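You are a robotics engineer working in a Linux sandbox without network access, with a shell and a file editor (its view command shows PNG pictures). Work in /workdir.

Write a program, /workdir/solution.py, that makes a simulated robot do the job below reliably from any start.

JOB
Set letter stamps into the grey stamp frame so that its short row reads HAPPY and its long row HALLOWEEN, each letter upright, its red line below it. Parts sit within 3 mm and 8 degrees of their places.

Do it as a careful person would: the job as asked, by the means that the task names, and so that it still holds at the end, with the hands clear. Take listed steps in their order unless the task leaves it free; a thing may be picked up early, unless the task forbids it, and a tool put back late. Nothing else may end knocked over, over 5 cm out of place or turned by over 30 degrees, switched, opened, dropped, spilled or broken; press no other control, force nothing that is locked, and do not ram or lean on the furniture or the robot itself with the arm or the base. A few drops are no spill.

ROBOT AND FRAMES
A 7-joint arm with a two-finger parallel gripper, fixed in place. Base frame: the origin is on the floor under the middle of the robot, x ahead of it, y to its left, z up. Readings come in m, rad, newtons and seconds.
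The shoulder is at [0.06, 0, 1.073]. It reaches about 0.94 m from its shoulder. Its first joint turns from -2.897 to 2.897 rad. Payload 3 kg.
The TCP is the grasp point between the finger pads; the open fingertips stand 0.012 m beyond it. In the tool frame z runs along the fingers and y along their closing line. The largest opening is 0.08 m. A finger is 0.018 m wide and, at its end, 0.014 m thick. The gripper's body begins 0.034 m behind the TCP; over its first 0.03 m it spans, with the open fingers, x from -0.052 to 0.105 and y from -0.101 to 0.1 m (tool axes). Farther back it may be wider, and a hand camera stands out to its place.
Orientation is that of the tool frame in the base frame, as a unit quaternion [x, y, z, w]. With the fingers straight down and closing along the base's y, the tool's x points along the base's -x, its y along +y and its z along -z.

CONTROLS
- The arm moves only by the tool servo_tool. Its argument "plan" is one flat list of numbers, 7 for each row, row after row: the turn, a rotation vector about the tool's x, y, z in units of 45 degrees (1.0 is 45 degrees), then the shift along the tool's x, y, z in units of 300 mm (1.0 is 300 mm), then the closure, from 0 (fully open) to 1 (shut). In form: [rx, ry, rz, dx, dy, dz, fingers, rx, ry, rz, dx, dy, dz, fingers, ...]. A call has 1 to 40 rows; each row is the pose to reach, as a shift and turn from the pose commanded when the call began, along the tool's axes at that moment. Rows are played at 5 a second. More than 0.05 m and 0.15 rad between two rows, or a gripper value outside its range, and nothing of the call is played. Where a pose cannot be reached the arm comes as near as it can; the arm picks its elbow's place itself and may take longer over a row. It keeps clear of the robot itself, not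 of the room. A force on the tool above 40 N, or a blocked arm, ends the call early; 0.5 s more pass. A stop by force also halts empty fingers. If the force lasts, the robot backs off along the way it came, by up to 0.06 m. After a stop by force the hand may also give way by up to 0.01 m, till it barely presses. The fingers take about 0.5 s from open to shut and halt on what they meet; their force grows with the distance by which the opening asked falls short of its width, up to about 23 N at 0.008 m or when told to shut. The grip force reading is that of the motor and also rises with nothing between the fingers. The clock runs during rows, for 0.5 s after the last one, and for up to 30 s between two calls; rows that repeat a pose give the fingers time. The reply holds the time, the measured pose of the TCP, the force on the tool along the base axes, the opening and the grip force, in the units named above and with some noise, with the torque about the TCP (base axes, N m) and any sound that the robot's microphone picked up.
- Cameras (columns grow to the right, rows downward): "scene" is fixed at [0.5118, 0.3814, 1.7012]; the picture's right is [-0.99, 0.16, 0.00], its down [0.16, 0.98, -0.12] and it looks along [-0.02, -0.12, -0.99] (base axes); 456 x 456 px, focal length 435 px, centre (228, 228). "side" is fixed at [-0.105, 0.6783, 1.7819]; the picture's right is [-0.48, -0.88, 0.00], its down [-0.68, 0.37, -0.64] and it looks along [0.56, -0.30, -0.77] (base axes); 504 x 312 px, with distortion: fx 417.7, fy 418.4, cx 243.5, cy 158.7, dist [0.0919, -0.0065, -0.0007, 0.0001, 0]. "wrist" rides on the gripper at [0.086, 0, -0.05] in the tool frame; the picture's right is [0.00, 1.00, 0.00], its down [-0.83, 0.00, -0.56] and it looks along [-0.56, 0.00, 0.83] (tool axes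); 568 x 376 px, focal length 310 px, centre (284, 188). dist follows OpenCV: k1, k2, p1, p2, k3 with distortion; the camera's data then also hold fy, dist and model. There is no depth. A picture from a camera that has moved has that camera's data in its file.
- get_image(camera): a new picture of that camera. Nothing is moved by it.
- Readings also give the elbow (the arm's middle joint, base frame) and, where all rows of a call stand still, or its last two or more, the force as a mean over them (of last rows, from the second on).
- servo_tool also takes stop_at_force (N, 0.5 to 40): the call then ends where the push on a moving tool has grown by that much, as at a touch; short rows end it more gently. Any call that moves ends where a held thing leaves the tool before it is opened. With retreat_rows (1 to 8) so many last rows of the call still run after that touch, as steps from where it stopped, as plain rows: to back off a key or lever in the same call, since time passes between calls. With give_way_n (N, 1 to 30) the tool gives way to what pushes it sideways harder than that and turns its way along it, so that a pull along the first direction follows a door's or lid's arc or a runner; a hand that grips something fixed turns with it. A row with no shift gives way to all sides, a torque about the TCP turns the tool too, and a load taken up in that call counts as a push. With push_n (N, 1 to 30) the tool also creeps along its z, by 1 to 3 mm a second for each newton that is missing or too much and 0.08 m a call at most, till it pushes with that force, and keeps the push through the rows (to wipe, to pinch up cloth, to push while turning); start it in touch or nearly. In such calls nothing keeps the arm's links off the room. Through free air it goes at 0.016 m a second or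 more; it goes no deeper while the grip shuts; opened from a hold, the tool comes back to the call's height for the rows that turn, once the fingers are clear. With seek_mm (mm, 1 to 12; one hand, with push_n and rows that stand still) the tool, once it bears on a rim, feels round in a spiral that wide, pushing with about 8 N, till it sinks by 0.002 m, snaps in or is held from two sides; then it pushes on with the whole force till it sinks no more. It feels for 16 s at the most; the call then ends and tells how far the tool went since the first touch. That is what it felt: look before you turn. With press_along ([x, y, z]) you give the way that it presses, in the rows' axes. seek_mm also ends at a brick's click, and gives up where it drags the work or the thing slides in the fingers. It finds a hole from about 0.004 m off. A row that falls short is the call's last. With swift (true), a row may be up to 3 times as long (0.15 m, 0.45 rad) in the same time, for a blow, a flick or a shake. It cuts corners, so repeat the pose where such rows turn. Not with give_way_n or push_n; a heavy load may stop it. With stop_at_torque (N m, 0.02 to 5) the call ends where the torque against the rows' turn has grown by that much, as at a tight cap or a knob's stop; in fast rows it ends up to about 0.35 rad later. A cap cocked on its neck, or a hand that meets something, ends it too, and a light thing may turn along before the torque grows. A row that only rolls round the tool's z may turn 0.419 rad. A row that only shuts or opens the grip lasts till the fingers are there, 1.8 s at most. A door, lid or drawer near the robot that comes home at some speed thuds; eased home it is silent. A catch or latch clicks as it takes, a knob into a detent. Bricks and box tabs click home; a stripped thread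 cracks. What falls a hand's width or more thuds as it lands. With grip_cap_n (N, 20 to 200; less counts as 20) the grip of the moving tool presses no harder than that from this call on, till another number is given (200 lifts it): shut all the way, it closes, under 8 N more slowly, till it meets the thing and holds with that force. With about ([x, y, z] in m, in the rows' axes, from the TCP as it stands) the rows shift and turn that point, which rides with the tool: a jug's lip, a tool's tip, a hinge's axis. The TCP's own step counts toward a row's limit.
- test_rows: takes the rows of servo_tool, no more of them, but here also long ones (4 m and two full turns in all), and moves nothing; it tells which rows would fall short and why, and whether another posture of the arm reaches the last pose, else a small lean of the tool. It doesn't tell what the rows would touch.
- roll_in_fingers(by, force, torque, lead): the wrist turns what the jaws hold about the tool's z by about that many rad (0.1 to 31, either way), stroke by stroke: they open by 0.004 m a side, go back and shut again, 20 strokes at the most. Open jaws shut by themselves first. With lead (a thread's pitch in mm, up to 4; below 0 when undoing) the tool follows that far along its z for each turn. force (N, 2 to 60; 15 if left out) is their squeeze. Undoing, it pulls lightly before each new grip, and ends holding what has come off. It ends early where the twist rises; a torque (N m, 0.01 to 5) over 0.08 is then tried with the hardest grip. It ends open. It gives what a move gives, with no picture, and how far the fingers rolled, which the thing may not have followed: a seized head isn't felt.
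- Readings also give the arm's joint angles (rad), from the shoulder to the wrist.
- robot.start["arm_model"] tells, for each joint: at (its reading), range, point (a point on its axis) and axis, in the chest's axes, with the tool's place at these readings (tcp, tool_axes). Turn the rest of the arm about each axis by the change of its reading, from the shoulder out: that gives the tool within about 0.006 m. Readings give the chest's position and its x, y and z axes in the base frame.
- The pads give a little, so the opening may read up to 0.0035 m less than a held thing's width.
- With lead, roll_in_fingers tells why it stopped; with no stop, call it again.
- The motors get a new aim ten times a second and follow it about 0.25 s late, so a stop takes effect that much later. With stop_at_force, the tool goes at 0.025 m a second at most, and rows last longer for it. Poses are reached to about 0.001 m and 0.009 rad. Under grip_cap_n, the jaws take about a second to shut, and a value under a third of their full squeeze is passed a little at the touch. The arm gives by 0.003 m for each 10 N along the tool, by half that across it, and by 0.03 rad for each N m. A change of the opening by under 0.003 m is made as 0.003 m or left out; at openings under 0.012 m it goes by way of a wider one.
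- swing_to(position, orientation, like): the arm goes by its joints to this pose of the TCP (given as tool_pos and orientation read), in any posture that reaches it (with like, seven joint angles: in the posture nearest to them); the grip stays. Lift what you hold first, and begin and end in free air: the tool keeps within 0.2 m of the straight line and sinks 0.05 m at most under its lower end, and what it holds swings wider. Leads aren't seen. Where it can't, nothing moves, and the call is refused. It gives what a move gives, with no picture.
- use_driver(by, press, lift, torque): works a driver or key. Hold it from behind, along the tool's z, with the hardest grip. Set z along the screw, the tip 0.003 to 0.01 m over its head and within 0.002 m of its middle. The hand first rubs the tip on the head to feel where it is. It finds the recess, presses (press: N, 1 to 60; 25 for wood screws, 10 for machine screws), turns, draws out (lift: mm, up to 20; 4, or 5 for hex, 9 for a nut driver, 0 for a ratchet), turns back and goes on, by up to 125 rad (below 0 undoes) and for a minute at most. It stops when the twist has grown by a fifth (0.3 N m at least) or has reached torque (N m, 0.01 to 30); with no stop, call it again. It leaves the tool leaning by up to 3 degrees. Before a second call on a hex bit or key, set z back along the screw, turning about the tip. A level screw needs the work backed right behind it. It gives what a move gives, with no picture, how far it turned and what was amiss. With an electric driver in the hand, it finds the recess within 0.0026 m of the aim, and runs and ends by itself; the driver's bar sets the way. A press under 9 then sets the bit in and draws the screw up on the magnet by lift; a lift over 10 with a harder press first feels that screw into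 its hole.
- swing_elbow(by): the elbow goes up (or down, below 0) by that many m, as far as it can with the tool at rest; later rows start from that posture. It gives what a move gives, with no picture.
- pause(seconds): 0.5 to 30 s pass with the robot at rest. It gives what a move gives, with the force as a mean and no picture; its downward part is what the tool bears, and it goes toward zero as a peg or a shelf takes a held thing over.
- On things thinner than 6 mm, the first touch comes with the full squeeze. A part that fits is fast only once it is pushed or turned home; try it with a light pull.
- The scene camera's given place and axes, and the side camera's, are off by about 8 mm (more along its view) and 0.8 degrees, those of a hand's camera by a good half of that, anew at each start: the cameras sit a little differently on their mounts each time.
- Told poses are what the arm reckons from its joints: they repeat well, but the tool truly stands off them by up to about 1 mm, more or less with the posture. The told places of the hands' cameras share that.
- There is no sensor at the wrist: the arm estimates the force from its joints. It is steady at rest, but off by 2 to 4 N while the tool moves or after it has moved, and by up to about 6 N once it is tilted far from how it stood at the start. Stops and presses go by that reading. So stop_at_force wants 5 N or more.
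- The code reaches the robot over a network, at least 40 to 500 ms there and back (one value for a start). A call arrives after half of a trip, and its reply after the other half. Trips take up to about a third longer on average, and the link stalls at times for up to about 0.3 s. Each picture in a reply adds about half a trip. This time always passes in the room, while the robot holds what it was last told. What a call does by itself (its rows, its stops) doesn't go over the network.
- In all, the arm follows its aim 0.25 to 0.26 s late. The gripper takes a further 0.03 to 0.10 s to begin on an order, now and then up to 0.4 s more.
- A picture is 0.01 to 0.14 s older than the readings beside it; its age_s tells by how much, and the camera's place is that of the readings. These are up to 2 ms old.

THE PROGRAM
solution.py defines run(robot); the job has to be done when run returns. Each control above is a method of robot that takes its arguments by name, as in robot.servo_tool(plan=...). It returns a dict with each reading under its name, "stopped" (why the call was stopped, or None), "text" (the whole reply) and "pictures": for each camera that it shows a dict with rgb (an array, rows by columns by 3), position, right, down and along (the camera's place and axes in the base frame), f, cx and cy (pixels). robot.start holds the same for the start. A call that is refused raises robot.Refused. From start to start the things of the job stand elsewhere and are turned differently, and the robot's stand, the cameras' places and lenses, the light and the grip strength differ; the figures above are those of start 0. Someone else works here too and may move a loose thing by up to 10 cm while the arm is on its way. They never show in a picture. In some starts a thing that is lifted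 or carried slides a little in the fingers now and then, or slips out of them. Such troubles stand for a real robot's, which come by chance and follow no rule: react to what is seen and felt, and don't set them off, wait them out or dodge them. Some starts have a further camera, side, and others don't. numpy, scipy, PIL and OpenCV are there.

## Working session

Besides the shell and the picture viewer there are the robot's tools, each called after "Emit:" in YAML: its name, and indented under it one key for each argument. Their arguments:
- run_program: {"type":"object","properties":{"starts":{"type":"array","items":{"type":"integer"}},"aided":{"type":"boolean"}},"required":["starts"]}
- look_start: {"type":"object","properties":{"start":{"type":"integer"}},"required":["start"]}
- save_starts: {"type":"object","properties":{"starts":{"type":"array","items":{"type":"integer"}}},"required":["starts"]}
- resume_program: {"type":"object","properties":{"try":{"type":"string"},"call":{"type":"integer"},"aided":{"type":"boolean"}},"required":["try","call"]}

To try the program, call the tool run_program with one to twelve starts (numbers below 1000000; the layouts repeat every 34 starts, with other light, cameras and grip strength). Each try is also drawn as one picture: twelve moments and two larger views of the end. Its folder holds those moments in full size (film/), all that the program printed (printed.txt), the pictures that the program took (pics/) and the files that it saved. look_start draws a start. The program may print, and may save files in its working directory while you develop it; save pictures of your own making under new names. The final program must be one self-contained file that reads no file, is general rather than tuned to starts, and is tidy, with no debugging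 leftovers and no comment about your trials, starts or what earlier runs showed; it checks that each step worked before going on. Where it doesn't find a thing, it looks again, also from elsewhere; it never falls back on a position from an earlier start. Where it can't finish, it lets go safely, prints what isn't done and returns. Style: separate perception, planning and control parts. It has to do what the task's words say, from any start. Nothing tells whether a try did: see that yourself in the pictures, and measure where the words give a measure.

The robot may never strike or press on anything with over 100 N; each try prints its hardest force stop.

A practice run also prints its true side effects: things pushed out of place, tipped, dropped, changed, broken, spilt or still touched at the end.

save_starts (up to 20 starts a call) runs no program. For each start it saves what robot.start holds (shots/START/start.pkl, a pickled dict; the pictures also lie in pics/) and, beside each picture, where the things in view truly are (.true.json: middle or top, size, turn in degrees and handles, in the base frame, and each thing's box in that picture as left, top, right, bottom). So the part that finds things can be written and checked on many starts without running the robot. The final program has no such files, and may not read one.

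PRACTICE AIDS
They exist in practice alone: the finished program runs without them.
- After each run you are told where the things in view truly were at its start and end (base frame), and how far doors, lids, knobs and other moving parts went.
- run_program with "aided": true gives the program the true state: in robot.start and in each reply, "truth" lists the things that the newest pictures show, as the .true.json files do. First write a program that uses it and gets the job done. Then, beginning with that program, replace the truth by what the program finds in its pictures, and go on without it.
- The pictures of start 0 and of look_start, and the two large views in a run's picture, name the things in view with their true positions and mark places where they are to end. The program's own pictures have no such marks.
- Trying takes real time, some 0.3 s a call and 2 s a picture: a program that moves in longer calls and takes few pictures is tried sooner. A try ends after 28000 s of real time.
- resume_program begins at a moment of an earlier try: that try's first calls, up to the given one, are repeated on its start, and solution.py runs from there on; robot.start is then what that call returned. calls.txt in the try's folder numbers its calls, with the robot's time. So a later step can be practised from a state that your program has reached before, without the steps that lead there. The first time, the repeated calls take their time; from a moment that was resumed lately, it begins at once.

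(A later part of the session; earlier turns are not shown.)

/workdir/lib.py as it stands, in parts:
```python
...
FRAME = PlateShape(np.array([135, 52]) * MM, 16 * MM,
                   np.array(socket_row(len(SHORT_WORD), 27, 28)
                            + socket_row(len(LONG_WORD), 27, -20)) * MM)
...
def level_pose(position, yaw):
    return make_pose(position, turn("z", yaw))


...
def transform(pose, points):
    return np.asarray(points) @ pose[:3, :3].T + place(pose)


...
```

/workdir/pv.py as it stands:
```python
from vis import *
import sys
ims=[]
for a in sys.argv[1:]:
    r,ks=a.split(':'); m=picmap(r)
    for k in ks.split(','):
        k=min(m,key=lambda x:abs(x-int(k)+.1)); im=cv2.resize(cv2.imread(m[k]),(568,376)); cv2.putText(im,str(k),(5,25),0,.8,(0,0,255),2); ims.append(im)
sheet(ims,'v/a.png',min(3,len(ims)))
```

```bash
cd /workdir && cat > ends029.txt <<'E'
1000 548 439 -49 h461,507,-48 a479,487,-48 p587,437,-48 p568,458,-48 y604,418,-48 h533,499,-49 a551,477,-48 l497,466,-49 l515,447,-49 o533,425,-49 w550,406,-48 e569,385,-49 e586,365,-49 n604,345,-48
1001 407 528 -43 h315,586,-43 a334,568,-43 p426,549,-43 p446,530,-43 y466,511,-43 h386,585,-43 a407,567,-43 l373,531,-43 l354,550,-43 o394,513,-43 w413,495,-43 e454,458,-43 e434,476,-43 n473,440,-43
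1002 521 358 -43 h429,417,-44 a449,399,-43 p541,379,-43 p560,361,-43 y580,341,-43 h501,415,-44 a521,397,-43 l488,362,-44 l468,380,-43 o508,343,-43 w528,325,-43 e547,306,-44 e567,289,-43 n587,270,-43
1003 501 447 -48 h414,514,-48 a503,486,-48 p540,446,-48 p521,466,-48 y559,426,-48 h486,506,-49 a432,495,-47 l450,474,-48 l468,454,-48 o487,434,-48 w505,414,-48 e523,394,-48 e541,374,-48 n559,354,-48
1004 514 472 -36 h415,519,-36 a508,510,-36 p531,495,-36 p552,479,-36 y574,463,-36 h487,526,-36 a437,503,-37 l481,471,-36 l459,487,-36 o502,456,-36 w524,439,-36 e546,424,-36 e568,408,-36 n590,392,-36
1005 542 432 -44 h522,490,-44 a469,474,-44 p581,433,-44 p561,452,-44 y600,414,-44 h450,493,-44 a542,471,-44 l509,436,-44 l489,455,-44 o528,418,-43 w547,399,-44 e586,361,-44 e567,380,-44 n606,343,-44
1006 627 23 -84 h649,80,-84 a599,102,-84 p658,-1,-85 p655,26,-85 y661,-28,-85 h596,128,-84 a652,53,-85 l602,75,-84 l605,48,-84 o607,21,-84 w610,-5,-85 e616,-59,-84 e613,-32,-85 n619,-86,-84
1007 621 444 -45 h531,506,-45 a622,484,-45 p641,464,-45 p660,445,-45 y679,426,-45 h603,502,-45 a549,488,-45 l569,469,-45 l588,449,-45 o607,430,-45 w626,411,-45 e645,392,-45 e665,373,-45 n684,354,-45
1008 479 515 -45 h389,577,-45 a408,558,-45 p499,535,-46 p519,516,-45 y537,497,-45 h461,573,-45 a481,554,-45 l447,520,-45 l427,539,-45 o465,501,-45 w485,482,-45 e523,444,-45 e504,463,-45 n542,425,-45
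1009 442 426 -44 h423,484,-44 a369,468,-44 p462,447,-45 p481,428,-44 y501,410,-44 h351,486,-44 a442,465,-43 l389,450,-44 l409,430,-43 o428,412,-43 w448,393,-44 e467,375,-43 e487,356,-44 n507,337,-44
1010 483 522 -36 h383,570,-36 a405,554,-36 p499,545,-36 p521,529,-37 y543,513,-36 h456,577,-36 a477,561,-36 l449,522,-36 l427,538,-36 o471,506,-36 w493,491,-36 e514,475,-36 e537,458,-36 n558,442,-36
1011 550 430 -44 h531,489,-44 a550,470,-44 p569,451,-44 p589,432,-44 y608,413,-44 h459,492,-44 a479,472,-44 l517,435,-44 l497,454,-44 o536,417,-44 w555,398,-44 e594,360,-44 e575,379,-44 n614,341,-44
E
cat > ends.py <<'E'
import sys,numpy as np, lib as L
for line in open(sys.argv[1]):
    w=line.split(); fx,fy,fa=map(float,w[1:4])
    s=L.transform(L.level_pose([fx/1e3,fy/1e3,0],fa*L.DEG),L.FRAME.sockets)[:,:2]*1e3
    txt=['_']*14; d=[]; a=[]
    for e in w[4:]:
        x,y,t=map(float,e[1:].split(',')); k=np.hypot(*(s-[x,y]).T); txt[k.argmin()]=e[0].upper(); d.append(k.min()); a.append(abs(t-fa))
    print(w[0],''.join(txt[:5]),''.join(txt[5:]),'max %.1f mm %.0f deg'%(max(d),max(a)))
E
python3 ends.py ends029.txt
```

```text
1000 HAPPY HALLOWEEN max 1.5 mm 1 deg
1001 HAPPY HALLOWEEN max 1.4 mm 0 deg
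1002 HAPPY HALLOWEEN max 1.0 mm 1 deg
1003 HAPPY HALLOWEEN max 1.2 mm 1 deg
1004 HAPPY HALLOWEEN max 1.0 mm 1 deg
1005 HAPPY HALLOWEEN max 0.8 mm 1 deg
1006 HAPPY HALLOWEEN max 0.9 mm 1 deg
1007 HAPPY HALLOWEEN max 1.1 mm 0 deg
1008 HAPPY HALLOWEEN max 1.3 mm 1 deg
1009 HAPPY HALLOWEEN max 1.5 mm 1 deg
1010 HAPPY HALLOWEEN max 1.3 mm 1 deg
1011 HAPPY HALLOWEEN max 1.5 mm 0 deg
```

```bash
cd /workdir && awk '{printf "%s:%s:%s ", $1, $2, substr($4,1,5)} END{print ""}' runs/029_start1008/calls.txt | fold -w 4000 | cut -c1-4000 | tail -c 2600; ls runs/029_start1008/pics | wc -l
```

```text
get_i 152:289.8:servo 153:290.0:get_i 154:293.1:servo 155:294.6:servo 156:294.8:get_i 157:298.4:servo 158:298.7:get_i 159:304.5:servo 160:306.1:servo 161:307.6:servo 162:307.8:get_i 163:308.9:test_ 164:311.7:servo 165:311.9:get_i 166:314.4:servo 167:314.6:get_i 168:317.5:servo 169:319.0:servo 170:319.2:get_i 171:322.5:servo 172:322.8:get_i 173:328.4:servo 174:329.7:servo 175:331.2:servo 176:331.4:get_i 177:332.0:test_ 178:334.9:servo 179:335.2:get_i 180:338.0:servo 181:338.2:get_i 182:341.3:servo 183:342.8:servo 184:343.1:get_i 185:346.4:servo 186:346.6:get_i 187:352.2:servo 188:353.5:servo 189:355.2:servo 190:355.5:get_i 191:356.1:test_ 192:359.7:servo 193:360.0:get_i 194:362.5:servo 195:362.7:get_i 196:365.6:servo 197:367.1:servo 198:367.3:get_i 199:371.2:servo 200:371.5:get_i 201:377.1:servo 202:378.4:servo 203:380.0:servo 204:380.2:get_i 205:380.8:test_ 206:384.4:servo 207:384.7:get_i 208:387.1:servo 209:387.3:get_i 210:389.9:servo 211:391.5:servo 212:391.7:get_i 213:395.6:servo 214:395.8:get_i 215:401.5:servo 216:402.8:servo 217:404.4:servo 218:404.6:get_i 219:405.1:test_ 220:411.5:servo 221:411.7:get_i 222:414.1:servo 223:414.3:get_i 224:417.2:servo 225:418.7:servo 226:418.9:get_i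 227:425.6:servo 228:425.8:get_i 229:431.9:servo 230:433.4:servo 231:435.0:servo 232:435.2:get_i 233:438.6:servo 234:438.9:get_i 235:442.4:servo 236:442.6:get_i 237:445.7:servo 238:445.9:get_i 239:448.1:test_ 240:452.2:servo 241:455.1:servo 242:456.2:servo 243:459.3:servo 244:459.5:get_i 245:463.0:servo 246:463.2:get_i 247:467.1:servo 248:467.3:get_i 249:473.1:test_ 250:477.6:servo 251:480.2:servo 252:481.4:servo 253:484.5:servo 254:484.8:get_i 255:488.2:servo 256:488.5:get_i 257:492.4:servo 258:492.6:get_i 259:498.6:test_ 260:503.1:serv
o 261:507.3:servo 262:508.8:servo 263:509.0:get_i 264:509.4:test_ 265:513.0:servo 266:513.2:get_i 267:518.6:servo 268:520.1:servo 269:521.5:servo 270:523.9:servo 271:524.2:get_i 272:526.8:servo 273:527.0:get_i 274:530.5:servo 275:530.7:get_i 276:535.6:servo 277:535.8:get_i 278:541.4:servo 279:546.8:swing 280:547.0:test_ 281:551.3:servo 282:555.4:servo 283:557.0:servo 284:557.2:get_i 285:557.6:test_ 286:564.4:servo 287:564.6:get_i 288:569.7:servo 289:571.6:servo 290:573.0:servo 291:576.2:servo 292:576.5:get_i 293:577.9:test_ 294:582.4:servo 295:582.6:get_i 296:584.9:servo 297:585.1:get_i 298:587.9:servo 299:589.5:servo 300:589.7:get_i 301:595.9:servo 302:596.1:get_i 303:601.8:servo 304:603.3:servo 305:604.9:servo 306:605.0:get_i 307:607.7:servo 308:607.9:get_i 309:610.7:servo 310:610.9:get_i 311:613.8:servo 312:614.0:get_i 313:616.8:servo 
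236
```

View /workdir/runs/029_start1008/film.png

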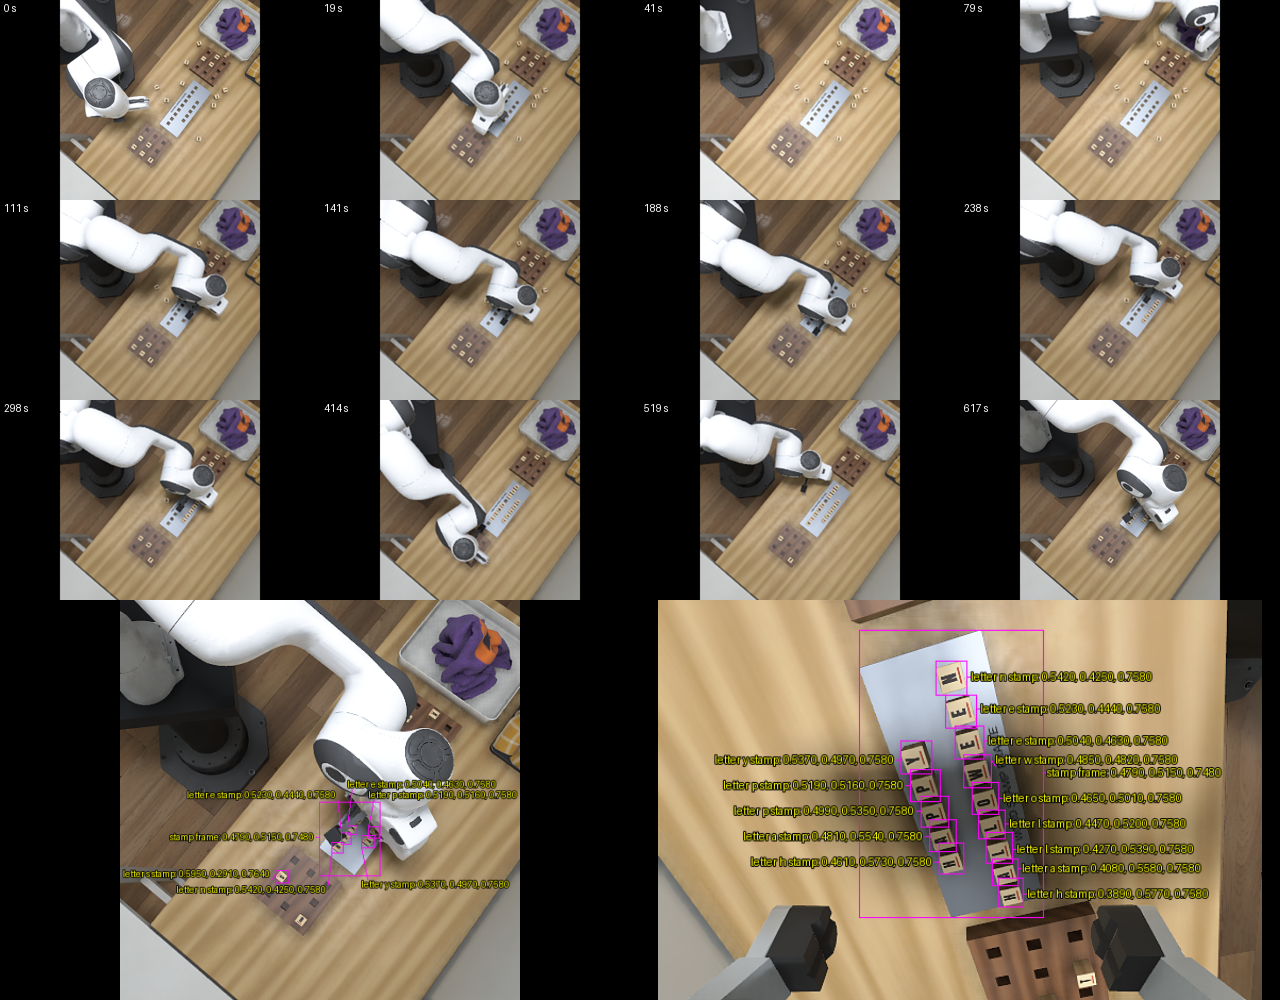

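```bash
cd /workdir && python3 pv.py 029_start1008:244,246,248,254,258,263 && echo ok
```

```text
ok
```

View /workdir/v/a.png

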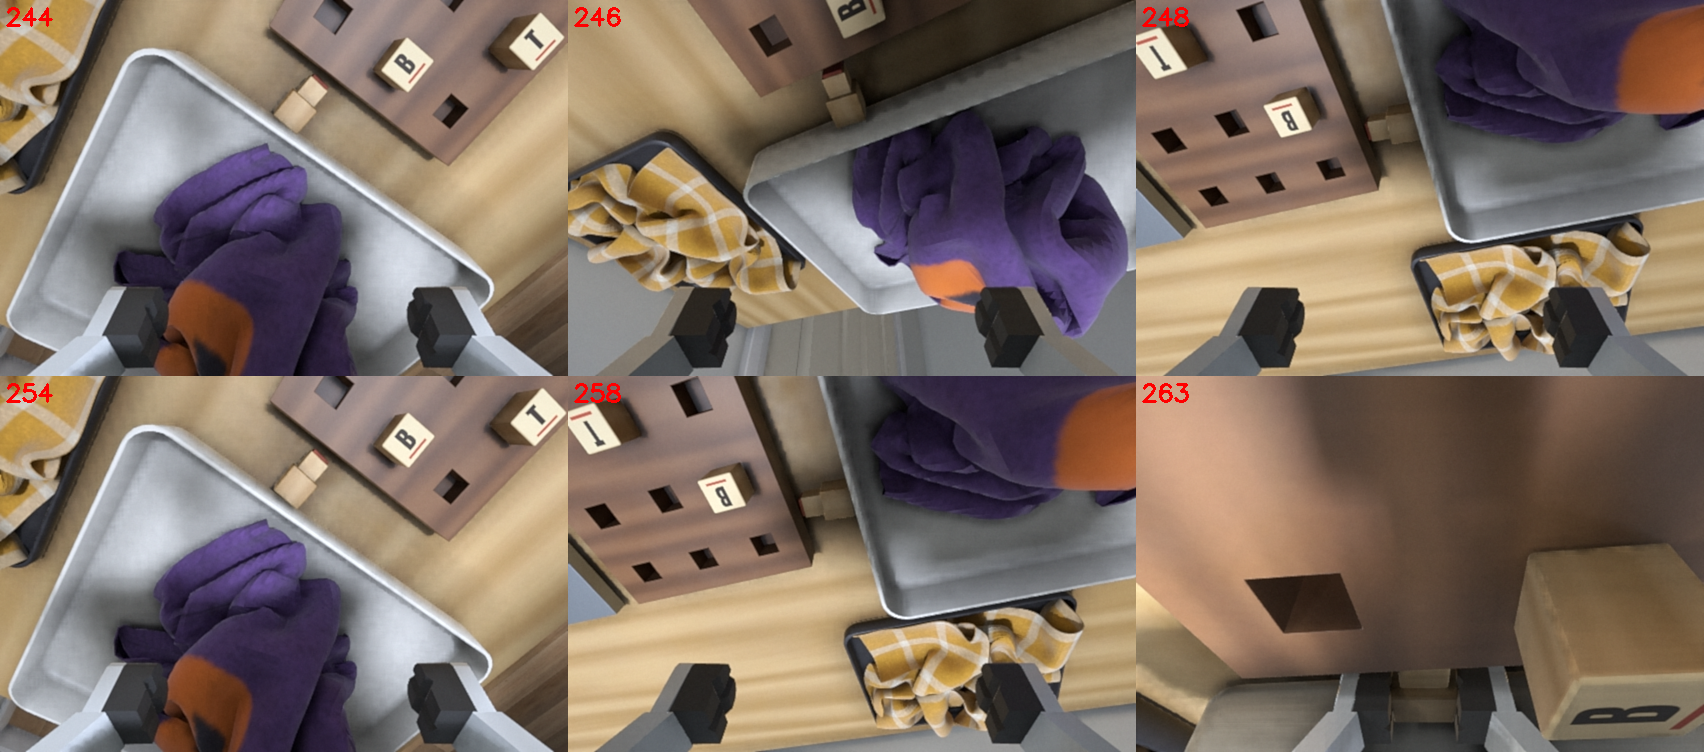

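Emit:
run_program:
  starts: [1012,1013,1014,1015,1016,1017,1018,1019,1020,1021,1022]

```text
start 1012: the program ran to its end; ended at 490 s after 258 calls; force stops 0; side effects: none; picture: runs/030_start1012/film.png
truly, at the start (base frame, m): stamp frame middle [0.475, 0.584, 0.748], turned -44.0 degrees; letter h stamp middle [0.35, 0.461, 0.757], turned -123.0 degrees; letter a stamp middle [0.518, 0.731, 0.757], turned 53.0 degrees; letter p stamp middle [0.461, 0.725, 0.757], turned 24.0 degrees; letter p stamp middle [0.628, 0.328, 0.764], turned -45.0 degrees; letter y stamp middle [0.334, 0.522, 0.757], turned -120.0 degrees; letter h stamp middle [0.474, 0.436, 0.757], turned 6.0 degrees; letter a stamp middle [0.38, 0.532, 0.757], turned 125.0 degrees; letter l stamp middle [0.276, 0.546, 0.757], turned 42.0 degrees; letter l stamp middle [0.661, 0.361, 0.764], turned -45.0 degrees; letter o stamp middle [0.289, 0.734, 0.764], turned -45.0 degrees; letter w stamp middle [0.5, 0.353, 0.757], turned -33.0 degrees; letter e stamp middle [0.244, 0.584, 0.757], turned -48.0 degrees; letter e stamp middle [0.475, 0.302, 0.757], turned 128.0 degrees; letter n stamp middle [0.628, 0.395, 0.764], turned 135.0 degrees; letter s stamp middle [0.595, 0.361, 0.764], turned -45.0 degrees
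truly, at the end (base frame, m): stamp frame middle [0.475, 0.584, 0.748], turned -44.0 degrees; letter h stamp middle [0.456, 0.641, 0.758], turned -44.0 degrees; letter a stamp middle [0.403, 0.626, 0.758], turned -44.0 degrees; letter p stamp middle [0.514, 0.586, 0.758], turned -45.0 degrees; letter p stamp middle [0.494, 0.604, 0.758], turned -45.0 degrees; letter y stamp middle [0.534, 0.567, 0.758], turned -44.0 degrees; letter h stamp middle [0.383, 0.645, 0.758], turned -45.0 degrees; letter a stamp middle [0.475, 0.623, 0.758], turned -45.0 degrees; letter l stamp middle [0.423, 0.607, 0.758], turned -45.0 degrees; letter l stamp middle [0.442, 0.589, 0.758], turned -44.0 degrees; letter o stamp middle [0.461, 0.569, 0.758], turned -44.0 degrees; letter w stamp middle [0.48, 0.551, 0.758], turned -44.0 degrees; letter e stamp middle [0.52, 0.514, 0.758], turned -44.0 degrees; letter e stamp middle [0.5, 0.532, 0.758], turned -44.0 degrees; letter n stamp middle [0.539, 0.495, 0.758], turned -44.0 degrees; letter s stamp middle [0.594, 0.361, 0.764], turned -45.0 degrees
At letter 7 (E) of HALLOWEEN: the E is not where it stood.
Done: the frame reads HAPPY / HALLOWEEN.

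start 1013: the program ran to its end; ended at 404 s after 245 calls; force stops 0; side effects: none; picture: runs/030_start1013/film.png
truly, at the start (base frame, m): stamp frame middle [0.396, 0.524, 0.748], turned -44.0 degrees; letter h stamp middle [0.154, 0.477, 0.757], turned -37.0 degrees; letter a stamp middle [0.187, 0.505, 0.757], turned -60.0 degrees; letter p stamp middle [0.475, 0.75, 0.757], turned -91.0 degrees; letter p stamp middle [0.557, 0.257, 0.764], turned -45.0 degrees; letter y stamp middle [0.451, 0.677, 0.757], turned -176.0 degrees; letter h stamp middle [0.326, 0.433, 0.757], turned -169.0 degrees; letter a stamp middle [0.5, 0.566, 0.757], turned -36.0 degrees; letter l stamp middle [0.251, 0.522, 0.757], turned -161.0 degrees; letter l stamp middle [0.59, 0.291, 0.764], turned -45.0 degrees; letter o stamp middle [0.218, 0.663, 0.764], turned -45.0 degrees; letter w stamp middle [0.237, 0.419, 0.757], turned 15.0 degrees; letter e stamp middle [0.141, 0.716, 0.757], turned -46.0 degrees; letter e stamp middle [0.529, 0.179, 0.757], turned -82.0 degrees; letter n stamp middle [0.557, 0.324, 0.764], turned 135.0 degrees; letter t stamp middle [0.185, 0.63, 0.764], turned -45.0 degrees
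truly, at the end (base frame, m): stamp frame middle [0.396, 0.524, 0.748], turned -44.0 degrees; letter h stamp middle [0.305, 0.584, 0.758], turned -45.0 degrees; letter a stamp middle [0.324, 0.566, 0.758], turned -44.0 degrees; letter p stamp middle [0.435, 0.525, 0.758], turned -45.0 degrees; letter p stamp middle [0.415, 0.544, 0.758], turned -44.0 degrees; letter y stamp middle [0.454, 0.507, 0.758], turned -44.0 degrees; letter h stamp middle [0.377, 0.582, 0.758], turned -44.0 degrees; letter a stamp middle [0.396, 0.563, 0.758], turned -44.0 degrees; letter l stamp middle [0.344, 0.547, 0.758], turned -44.0 degrees; letter l stamp middle [0.363, 0.528, 0.758], turned -44.0 degrees; letter o stamp middle [0.382, 0.51, 0.758], turned -44.0 degrees; letter w stamp middle [0.402, 0.49, 0.758], turned -44.0 degrees; letter e stamp middle [0.44, 0.452, 0.758], turned -44.0 degrees; letter e stamp middle [0.421, 0.472, 0.758], turned -44.0 degrees; letter n stamp middle [0.46, 0.434, 0.758], turned -44.0 degrees; letter s stamp middle [0.524, 0.291, 0.764], turned -45.0 degrees
Done: the frame reads HAPPY / HALLOWEEN.

start 1014: the program ran to its end; ended at 471 s after 269 calls; force stops 0; side effects: none; picture: runs/030_start1014/film.png
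truly, at the start (base frame, m): stamp frame middle [0.377, 0.471, 0.748], turned -40.0 degrees; letter h stamp middle [0.451, 0.532, 0.757], turned 29.0 degrees; letter a stamp middle [0.332, 0.381, 0.757], turned -78.0 degrees; letter p stamp middle [0.408, 0.602, 0.757], turned -167.0 degrees; letter p stamp middle [0.528, 0.218, 0.764], turned -44.0 degrees; letter y stamp middle [0.053, 0.543, 0.757], turned 44.0 degrees; letter h stamp middle [0.544, 0.12, 0.757], turned -170.0 degrees; letter a stamp middle [0.281, 0.4, 0.757], turned 65.0 degrees; letter l stamp middle [0.343, 0.737, 0.757], turned 42.0 degrees; letter l stamp middle [0.561, 0.252, 0.764], turned -44.0 degrees; letter o stamp middle [0.182, 0.628, 0.764], turned -45.0 degrees; letter w stamp middle [0.438, 0.211, 0.757], turned -150.0 degrees; letter e stamp middle [0.273, 0.772, 0.757], turned 104.0 degrees; letter e stamp middle [0.481, 0.501, 0.757], turned 5.0 degrees; letter n stamp middle [0.527, 0.284, 0.764], turned 136.0 degrees; letter t stamp middle [0.149, 0.595, 0.764], turned -45.0 degrees
truly, at the end (base frame, m): stamp frame middle [0.377, 0.471, 0.748], turned -40.0 degrees; letter h stamp middle [0.281, 0.525, 0.758], turned -40.0 degrees; letter a stamp middle [0.374, 0.51, 0.758], turned -40.0 degrees; letter p stamp middle [0.394, 0.492, 0.758], turned -40.0 degrees; letter p stamp middle [0.415, 0.475, 0.758], turned -40.0 degrees; letter y stamp middle [0.436, 0.457, 0.758], turned -40.0 degrees; letter h stamp middle [0.353, 0.527, 0.758], turned -39.0 degrees; letter a stamp middle [0.302, 0.508, 0.758], turned -40.0 degrees; letter l stamp middle [0.322, 0.491, 0.758], turned -40.0 degrees; letter l stamp middle [0.343, 0.473, 0.758], turned -40.0 degrees; letter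 o stamp middle [0.364, 0.456, 0.758], turned -40.0 degrees; letter w stamp middle [0.384, 0.439, 0.758], turned -40.0 degrees; letter e stamp middle [0.426, 0.403, 0.758], turned -41.0 degrees; letter e stamp middle [0.405, 0.421, 0.758], turned -40.0 degrees; letter n stamp middle [0.447, 0.387, 0.758], turned -40.0 degrees; letter s stamp middle [0.494, 0.25, 0.764], turned -44.0 degrees
Done: the frame reads HAPPY / HALLOWEEN.

start 1015: the program ran to its end; ended at 552 s after 315 calls; force stops 0; side effects: none; picture: runs/030_start1015/film.png
truly, at the start (base frame, m): stamp frame middle [0.522, 0.559, 0.748], turned -54.0 degrees; letter h stamp middle [0.169, 0.646, 0.757], turned -89.0 degrees; letter a stamp middle [0.392, 0.765, 0.757], turned -105.0 degrees; letter p stamp middle [0.485, 0.435, 0.757], turned 57.0 degrees; letter p stamp middle [0.663, 0.293, 0.764], turned -45.0 degrees; letter y stamp middle [0.396, 0.82, 0.757], turned -57.0 degrees; letter h stamp middle [0.327, 0.559, 0.757], turned 54.0 degrees; letter a stamp middle [0.611, 0.185, 0.757], turned -141.0 degrees; letter l stamp middle [0.296, 0.473, 0.757], turned -108.0 degrees; letter l stamp middle [0.697, 0.326, 0.764], turned -45.0 degrees; letter o stamp middle [0.296, 0.697, 0.764], turned -50.0 degrees; letter w stamp middle [0.475, 0.35, 0.757], turned 95.0 degrees; letter e stamp middle [0.209, 0.576, 0.757], turned -48.0 degrees; letter e stamp middle [0.742, 0.51, 0.757], turned 50.0 degrees; letter n stamp middle [0.663, 0.359, 0.764], turned 135.0 degrees; letter t stamp middle [0.26, 0.666, 0.764], turned -50.0 degrees
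truly, at the end (base frame, m): stamp frame middle [0.522, 0.559, 0.748], turned -54.0 degrees; letter h stamp middle [0.441, 0.634, 0.758], turned -54.0 degrees; letter a stamp middle [0.529, 0.597, 0.758], turned -55.0 degrees; letter p stamp middle [0.545, 0.576, 0.758], turned -54.0 degrees; letter p stamp middle [0.56, 0.554, 0.758], turned -54.0 degrees; letter y stamp middle [0.577, 0.532, 0.758], turned -54.0 degrees; letter h stamp middle [0.513, 0.619, 0.758], turned -54.0 degrees; letter a stamp middle [0.458, 0.612, 0.758], turned -54.0 degrees; letter l stamp middle [0.474, 0.591, 0.758], turned -55.0 degrees; letter l stamp middle [0.49, 0.569, 0.758], turned -54.0 degrees; letter o stamp middle [0.506, 0.547, 0.758], turned -54.0 degrees; letter w stamp middle [0.522, 0.525, 0.758], turned -53.0 degrees; letter e stamp middle [0.538, 0.504, 0.758], turned -54.0 degrees; letter e stamp middle [0.554, 0.482, 0.758], turned -54.0 degrees; letter n stamp middle [0.57, 0.46, 0.758], turned -54.0 degrees; letter s stamp middle [0.63, 0.326, 0.764], turned -45.0 degrees
Done: the frame reads HAPPY / HALLOWEEN.

start 1016: the program ran to its end; ended at 491 s after 245 calls; force stops 0; side effects: none; picture: runs/030_start1016/film.png
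truly, at the start (base frame, m): stamp frame middle [0.444, 0.479, 0.748], turned -45.0 degrees; letter h stamp middle [0.168, 0.47, 0.757], turned -153.0 degrees; letter a stamp middle [0.311, 0.36, 0.757], turned -16.0 degrees; letter p stamp middle [0.351, 0.43, 0.757], turned 80.0 degrees; letter p stamp middle [0.593, 0.222, 0.764], turned -45.0 degrees; letter y stamp middle [0.488, 0.637, 0.757], turned -6.0 degrees; letter h stamp middle [0.476, 0.226, 0.757], turned -53.0 degrees; letter a stamp middle [0.545, 0.125, 0.757], turned -58.0 degrees; letter l stamp middle [0.269, 0.496, 0.757], turned 161.0 degrees; letter l stamp middle [0.626, 0.255, 0.764], turned -45.0 degrees; letter o stamp middle [0.247, 0.626, 0.764], turned -48.0 degrees; letter w stamp middle [0.365, 0.293, 0.757], turned 178.0 degrees; letter e stamp middle [0.582, 0.556, 0.757], turned 136.0 degrees; letter e stamp middle [0.533, 0.186, 0.757], turned -100.0 degrees; letter n stamp middle [0.593, 0.288, 0.764], turned 135.0 degrees; letter t stamp middle [0.212, 0.594, 0.764], turned -48.0 degrees
truly, at the end (base frame, m): stamp frame middle [0.444, 0.479, 0.748], turned -45.0 degrees; letter h stamp middle [0.354, 0.542, 0.758], turned -46.0 degrees; letter a stamp middle [0.373, 0.523, 0.758], turned -45.0 degrees; letter p stamp middle [0.483, 0.48, 0.758], turned -45.0 degrees; letter p stamp middle [0.464, 0.499, 0.758], turned -46.0 degrees; letter y stamp middle [0.502, 0.461, 0.758], turned -45.0 degrees; letter h stamp middle [0.426, 0.537, 0.758], turned -46.0 degrees; letter a stamp middle [0.445, 0.518, 0.758], turned -46.0 degrees; letter l stamp middle [0.392, 0.504, 0.758], turned -46.0 degrees; letter l stamp middle [0.411, 0.484, 0.758], turned -46.0 degrees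; letter o stamp middle [0.43, 0.466, 0.758], turned -45.0 degrees; letter w stamp middle [0.449, 0.446, 0.758], turned -46.0 degrees; letter e stamp middle [0.468, 0.427, 0.758], turned -46.0 degrees; letter e stamp middle [0.487, 0.408, 0.758], turned -45.0 degrees; letter n stamp middle [0.506, 0.389, 0.758], turned -46.0 degrees; letter s stamp middle [0.559, 0.255, 0.764], turned -45.0 degrees
Done: the frame reads HAPPY / HALLOWEEN.

start 1017: the program ran to its end; ended at 476 s after 278 calls; force stops 0; side effects: none; picture: runs/030_start1017/film.png
truly, at the start (base frame, m): stamp frame middle [0.449, 0.422, 0.748], turned -47.0 degrees; letter h stamp middle [0.569, 0.443, 0.757], turned -153.0 degrees; letter a stamp middle [0.298, 0.427, 0.757], turned 14.0 degrees; letter p stamp middle [0.419, 0.703, 0.757], turned 104.0 degrees; letter p stamp middle [0.637, 0.186, 0.764], turned -44.0 degrees; letter y stamp middle [0.37, 0.28, 0.757], turned -161.0 degrees; letter h stamp middle [0.587, 0.55, 0.757], turned -134.0 degrees; letter a stamp middle [0.525, 0.123, 0.757], turned -112.0 degrees; letter l stamp middle [0.52, 0.535, 0.757], turned -99.0 degrees; letter l stamp middle [0.669, 0.219, 0.764], turned -44.0 degrees; letter o stamp middle [0.272, 0.594, 0.764], turned -43.0 degrees; letter w stamp middle [0.46, 0.264, 0.757], turned -168.0 degrees; letter e stamp middle [0.475, 0.689, 0.757], turned 0.0 degrees; letter e stamp middle [0.773, 0.272, 0.757], turned 116.0 degrees; letter n stamp middle [0.636, 0.252, 0.764], turned 136.0 degrees; letter t stamp middle [0.24, 0.56, 0.764], turned -43.0 degrees
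truly, at the end (base frame, m): stamp frame middle [0.449, 0.422, 0.748], turned -47.0 degrees; letter h stamp middle [0.433, 0.481, 0.758], turned -48.0 degrees; letter a stamp middle [0.451, 0.461, 0.758], turned -48.0 degrees; letter p stamp middle [0.488, 0.421, 0.758], turned -48.0 degrees; letter p stamp middle [0.469, 0.441, 0.758], turned -47.0 degrees; letter y stamp middle [0.505, 0.401, 0.758], turned -47.0 degrees; letter h stamp middle [0.361, 0.488, 0.758], turned -48.0 degrees; letter a stamp middle [0.379, 0.469, 0.758], turned -47.0 degrees; letter l stamp middle [0.398, 0.448, 0.758], turned -47.0 degrees; letter l stamp middle [0.416, 0.429, 0.758], turned -47.0 degrees; letter o stamp middle [0.434, 0.409, 0.758], turned -48.0 degrees; letter w stamp middle [0.452, 0.388, 0.758], turned -47.0 degrees; letter e stamp middle [0.489, 0.349, 0.758], turned -48.0 degrees; letter e stamp middle [0.47, 0.368, 0.758], turned -48.0 degrees; letter n stamp middle [0.507, 0.329, 0.758], turned -48.0 degrees; letter s stamp middle [0.603, 0.219, 0.764], turned -44.0 degrees
At letter 4 (P) of HAPPY: the stamp slipped out of the fingers.
At letter 8 (E) of HALLOWEEN: the stamp slipped out of the fingers.
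Done: the frame reads HAPPY / HALLOWEEN.

start 1018: the program ran to its end; ended at 700 s after 335 calls; force stops 0; side effects: none; picture: runs/030_start1018/film.png
truly, at the start (base frame, m): stamp frame middle [0.574, 0.474, 0.748], turned -36.0 degrees; letter h stamp middle [0.66, 0.583, 0.757], turned -113.0 degrees; letter a stamp middle [0.408, 0.41, 0.757], turned 146.0 degrees; letter p stamp middle [0.331, 0.69, 0.757], turned 65.0 degrees; letter p stamp middle [0.734, 0.222, 0.764], turned -45.0 degrees; letter y stamp middle [0.473, 0.377, 0.757], turned 68.0 degrees; letter h stamp middle [0.387, 0.459, 0.757], turned -117.0 degrees; letter a stamp middle [0.583, 0.215, 0.757], turned -90.0 degrees; letter l stamp middle [0.56, 0.682, 0.757], turned -173.0 degrees; letter l stamp middle [0.767, 0.255, 0.764], turned -45.0 degrees; letter o stamp middle [0.395, 0.628, 0.764], turned -45.0 degrees; letter w stamp middle [0.54, 0.268, 0.757], turned -159.0 degrees; letter e stamp middle [0.291, 0.465, 0.757], turned -52.0 degrees; letter e stamp middle [0.717, 0.126, 0.757], turned -94.0 degrees; letter n stamp middle [0.734, 0.288, 0.764], turned 135.0 degrees; letter t stamp middle [0.361, 0.595, 0.764], turned -45.0 degrees
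truly, at the end (base frame, m): stamp frame middle [0.574, 0.474, 0.748], turned -36.0 degrees; letter h stamp middle [0.547, 0.528, 0.758], turned -35.0 degrees; letter a stamp middle [0.496, 0.506, 0.758], turned -36.0 degrees; letter p stamp middle [0.612, 0.481, 0.758], turned -35.0 degrees; letter p stamp middle [0.59, 0.497, 0.758], turned -36.0 degrees; letter y stamp middle [0.634, 0.465, 0.758], turned -36.0 degrees; letter h stamp middle [0.475, 0.521, 0.758], turned -36.0 degrees; letter a stamp middle [0.568, 0.513, 0.758], turned -35.0 degrees; letter l stamp middle [0.54, 0.474, 0.758], turned -36.0 degrees; letter l stamp middle [0.518, 0.49, 0.758], turned -36.0 degrees; letter o stamp middle [0.562, 0.458, 0.758], turned -36.0 degrees; letter w stamp middle [0.584, 0.442, 0.758], turned -36.0 degrees; letter e stamp middle [0.628, 0.411, 0.758], turned -36.0 degrees; letter e stamp middle [0.606, 0.427, 0.758], turned -36.0 degrees; letter n stamp middle [0.65, 0.394, 0.758], turned -36.0 degrees; letter s stamp middle [0.701, 0.255, 0.764], turned -45.0 degrees
At letter 1 (H) of HAPPY: the H is not where it stood.
Done: the frame reads HAPPY / HALLOWEEN.

start 1019: the program ran to its end; ended at 567 s after 293 calls; force stops 0; side effects: none; picture: runs/030_start1019/film.png
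truly, at the start (base frame, m): stamp frame middle [0.447, 0.491, 0.748], turned -43.0 degrees; letter h stamp middle [0.119, 0.588, 0.757], turned 122.0 degrees; letter a stamp middle [0.334, 0.748, 0.757], turned 144.0 degrees; letter p stamp middle [0.323, 0.392, 0.757], turned 94.0 degrees; letter p stamp middle [0.593, 0.222, 0.764], turned -45.0 degrees; letter y stamp middle [0.164, 0.496, 0.757], turned 35.0 degrees; letter h stamp middle [0.655, 0.521, 0.757], turned 31.0 degrees; letter a stamp middle [0.788, 0.281, 0.757], turned 22.0 degrees; letter l stamp middle [0.357, 0.444, 0.757], turned 133.0 degrees; letter l stamp middle [0.626, 0.255, 0.764], turned -45.0 degrees; letter o stamp middle [0.253, 0.628, 0.764], turned -45.0 degrees; letter w stamp middle [0.294, 0.361, 0.757], turned 52.0 degrees; letter e stamp middle [0.415, 0.672, 0.757], turned 20.0 degrees; letter e stamp middle [0.379, 0.362, 0.757], turned -151.0 degrees; letter n stamp middle [0.593, 0.288, 0.764], turned 135.0 degrees; letter t stamp middle [0.22, 0.595, 0.764], turned -45.0 degrees
truly, at the end (base frame, m): stamp frame middle [0.447, 0.491, 0.748], turned -43.0 degrees; letter h stamp middle [0.355, 0.55, 0.758], turned -43.0 degrees; letter a stamp middle [0.374, 0.532, 0.758], turned -43.0 degrees; letter p stamp middle [0.486, 0.492, 0.758], turned -44.0 degrees; letter p stamp middle [0.466, 0.511, 0.758], turned -43.0 degrees; letter y stamp middle [0.505, 0.474, 0.758], turned -43.0 degrees; letter h stamp middle [0.427, 0.549, 0.758], turned -43.0 degrees; letter a stamp middle [0.446, 0.53, 0.758], turned -44.0 degrees; letter l stamp middle [0.394, 0.513, 0.758], turned -43.0 degrees; letter l stamp middle [0.413, 0.495, 0.758], turned -43.0 degrees; letter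 o stamp middle [0.433, 0.476, 0.758], turned -43.0 degrees; letter w stamp middle [0.453, 0.458, 0.758], turned -44.0 degrees; letter e stamp middle [0.472, 0.439, 0.758], turned -44.0 degrees; letter e stamp middle [0.492, 0.421, 0.758], turned -44.0 degrees; letter n stamp middle [0.512, 0.402, 0.758], turned -44.0 degrees; letter s stamp middle [0.559, 0.255, 0.764], turned -45.0 degrees
At letter 4 (P) of HAPPY: the stamp slipped out of the fingers.
Done: the frame reads HAPPY / HALLOWEEN.

start 1020: the program ran to its end; ended at 460 s after 287 calls; force stops 0; side effects: none; picture: runs/030_start1020/film.png
truly, at the start (base frame, m): stamp frame middle [0.582, 0.427, 0.748], turned -44.0 degrees; letter h stamp middle [0.657, 0.528, 0.757], turned -95.0 degrees; letter a stamp middle [0.626, 0.614, 0.757], turned -35.0 degrees; letter p stamp middle [0.536, 0.323, 0.757], turned 8.0 degrees; letter p stamp middle [0.734, 0.151, 0.764], turned -45.0 degrees; letter y stamp middle [0.575, 0.265, 0.757], turned -100.0 degrees; letter h stamp middle [0.454, 0.387, 0.757], turned -63.0 degrees; letter a stamp middle [0.683, 0.475, 0.757], turned 37.0 degrees; letter l stamp middle [0.338, 0.387, 0.757], turned -117.0 degrees; letter l stamp middle [0.767, 0.185, 0.764], turned -45.0 degrees; letter o stamp middle [0.395, 0.557, 0.764], turned -45.0 degrees; letter w stamp middle [0.608, 0.098, 0.757], turned -75.0 degrees; letter e stamp middle [0.327, 0.445, 0.757], turned -4.0 degrees; letter e stamp middle [0.826, 0.285, 0.757], turned -61.0 degrees; letter n stamp middle [0.734, 0.218, 0.764], turned 135.0 degrees; letter s stamp middle [0.701, 0.185, 0.764], turned -45.0 degrees
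truly, at the end (base frame, m): stamp frame middle [0.582, 0.427, 0.748], turned -44.0 degrees; letter h stamp middle [0.491, 0.488, 0.758], turned -44.0 degrees; letter a stamp middle [0.51, 0.469, 0.758], turned -44.0 degrees; letter p stamp middle [0.602, 0.448, 0.758], turned -44.0 degrees; letter p stamp middle [0.621, 0.429, 0.758], turned -44.0 degrees; letter y stamp middle [0.64, 0.41, 0.758], turned -44.0 degrees; letter h stamp middle [0.563, 0.485, 0.758], turned -44.0 degrees; letter a stamp middle [0.582, 0.466, 0.758], turned -44.0 degrees; letter l stamp middle [0.53, 0.451, 0.758], turned -44.0 degrees; letter l stamp middle [0.549, 0.431, 0.758], turned -44.0 degrees; letter o stamp middle [0.568, 0.413, 0.758], turned -44.0 degrees; letter w stamp middle [0.588, 0.394, 0.758], turned -44.0 degrees; letter e stamp middle [0.607, 0.376, 0.758], turned -44.0 degrees; letter e stamp middle [0.627, 0.357, 0.758], turned -44.0 degrees; letter n stamp middle [0.646, 0.338, 0.758], turned -44.0 degrees; letter s stamp middle [0.701, 0.185, 0.764], turned -45.0 degrees
At letter 2 (A) of HAPPY: the A is not where it stood.
Done: the frame reads HAPPY / HALLOWEEN.

start 1021: the program ran to its end; ended at 1121 s after 464 calls; force stops 0; side effects: none; picture: runs/030_start1021/film.png
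truly, at the start (base frame, m): stamp frame middle [0.392, 0.489, 0.748], turned -47.0 degrees; letter h stamp middle [0.555, 0.556, 0.757], turned 161.0 degrees; letter a stamp middle [0.345, 0.687, 0.757], turned -105.0 degrees; letter p stamp middle [0.262, 0.752, 0.75], turned 153.0 degrees; letter p stamp middle [0.557, 0.257, 0.764], turned -45.0 degrees; letter y stamp middle [0.299, 0.721, 0.757], turned -62.0 degrees; letter h stamp middle [0.507, 0.584, 0.757], turned -101.0 degrees; letter a stamp middle [0.504, 0.179, 0.757], turned -106.0 degrees; letter l stamp middle [0.294, 0.464, 0.757], turned 77.0 degrees; letter l stamp middle [0.59, 0.291, 0.764], turned -45.0 degrees; letter o stamp middle [0.199, 0.646, 0.764], turned -48.0 degrees; letter w stamp middle [0.307, 0.396, 0.757], turned -26.0 degrees; letter e stamp middle [0.285, 0.78, 0.757], turned -24.0 degrees; letter e stamp middle [0.457, 0.563, 0.757], turned -134.0 degrees; letter n stamp middle [0.557, 0.324, 0.764], turned 135.0 degrees; letter s stamp middle [0.524, 0.291, 0.764], turned -45.0 degrees
truly, at the end (base frame, m): stamp frame middle [0.392, 0.489, 0.748], turned -47.0 degrees; letter h stamp middle [0.304, 0.553, 0.758], turned -47.0 degrees; letter a stamp middle [0.322, 0.535, 0.758], turned -47.0 degrees; letter p stamp middle [0.431, 0.489, 0.758], turned -46.0 degrees; letter p stamp middle [0.413, 0.509, 0.758], turned -47.0 degrees; letter y stamp middle [0.45, 0.469, 0.758], turned -46.0 degrees; letter h stamp middle [0.376, 0.548, 0.758], turned -47.0 degrees; letter a stamp middle [0.394, 0.528, 0.758], turned -47.0 degrees; letter l stamp middle [0.341, 0.515, 0.758], turned -47.0 degrees; letter l stamp middle [0.359, 0.495, 0.758], turned -46.0 degrees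; letter o stamp middle [0.378, 0.476, 0.758], turned -47.0 degrees; letter w stamp middle [0.397, 0.456, 0.758], turned -47.0 degrees; letter e stamp middle [0.433, 0.417, 0.758], turned -47.0 degrees; letter e stamp middle [0.415, 0.437, 0.758], turned -47.0 degrees; letter n stamp middle [0.452, 0.396, 0.758], turned -47.0 degrees; letter s stamp middle [0.524, 0.291, 0.764], turned -45.0 degrees
Done: the frame reads HAPPY / HALLOWEEN.

start 1022: the program ran to its end; ended at 445 s after 259 calls; force stops 0; side effects: none; picture: runs/030_start1022/film.png
truly, at the start (base frame, m): stamp frame middle [0.444, 0.55, 0.748], turned -45.0 degrees; letter h stamp middle [0.583, 0.645, 0.757], turned -160.0 degrees; letter a stamp middle [0.098, 0.627, 0.757], turned -30.0 degrees; letter p stamp middle [0.299, 0.523, 0.757], turned -3.0 degrees; letter p stamp middle [0.593, 0.293, 0.764], turned -45.0 degrees; letter y stamp middle [0.253, 0.506, 0.757], turned -1.0 degrees; letter h stamp middle [0.444, 0.26, 0.757], turned -141.0 degrees; letter a stamp middle [0.64, 0.607, 0.757], turned -61.0 degrees; letter l stamp middle [0.487, 0.679, 0.757], turned -154.0 degrees; letter l stamp middle [0.626, 0.326, 0.764], turned -45.0 degrees; letter o stamp middle [0.253, 0.699, 0.764], turned -33.0 degrees; letter w stamp middle [0.519, 0.199, 0.757], turned 169.0 degrees; letter e stamp middle [0.203, 0.555, 0.757], turned 0.0 degrees; letter e stamp middle [0.38, 0.44, 0.757], turned 36.0 degrees; letter n stamp middle [0.593, 0.359, 0.764], turned 135.0 degrees; letter t stamp middle [0.228, 0.659, 0.764], turned -33.0 degrees
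truly, at the end (base frame, m): stamp frame middle [0.444, 0.55, 0.748], turned -45.0 degrees; letter h stamp middle [0.354, 0.613, 0.758], turned -45.0 degrees; letter a stamp middle [0.444, 0.589, 0.758], turned -45.0 degrees; letter p stamp middle [0.464, 0.57, 0.758], turned -45.0 degrees; letter p stamp middle [0.483, 0.551, 0.758], turned -46.0 degrees; letter y stamp middle [0.502, 0.532, 0.758], turned -45.0 degrees; letter h stamp middle [0.425, 0.608, 0.758], turned -45.0 degrees; letter a stamp middle [0.373, 0.594, 0.758], turned -45.0 degrees; letter l stamp middle [0.392, 0.574, 0.758], turned -45.0 degrees; letter l stamp middle [0.411, 0.556, 0.758], turned -45.0 degrees; letter o stamp middle [0.43, 0.536, 0.758], turned -45.0 degrees; letter w stamp middle [0.449, 0.517, 0.758], turned -45.0 degrees; letter e stamp middle [0.487, 0.479, 0.758], turned -45.0 degrees; letter e stamp middle [0.468, 0.498, 0.758], turned -45.0 degrees; letter n stamp middle [0.506, 0.46, 0.758], turned -45.0 degrees; letter s stamp middle [0.559, 0.326, 0.764], turned -45.0 degrees
Done: the frame reads HAPPY / HALLOWEEN.
```

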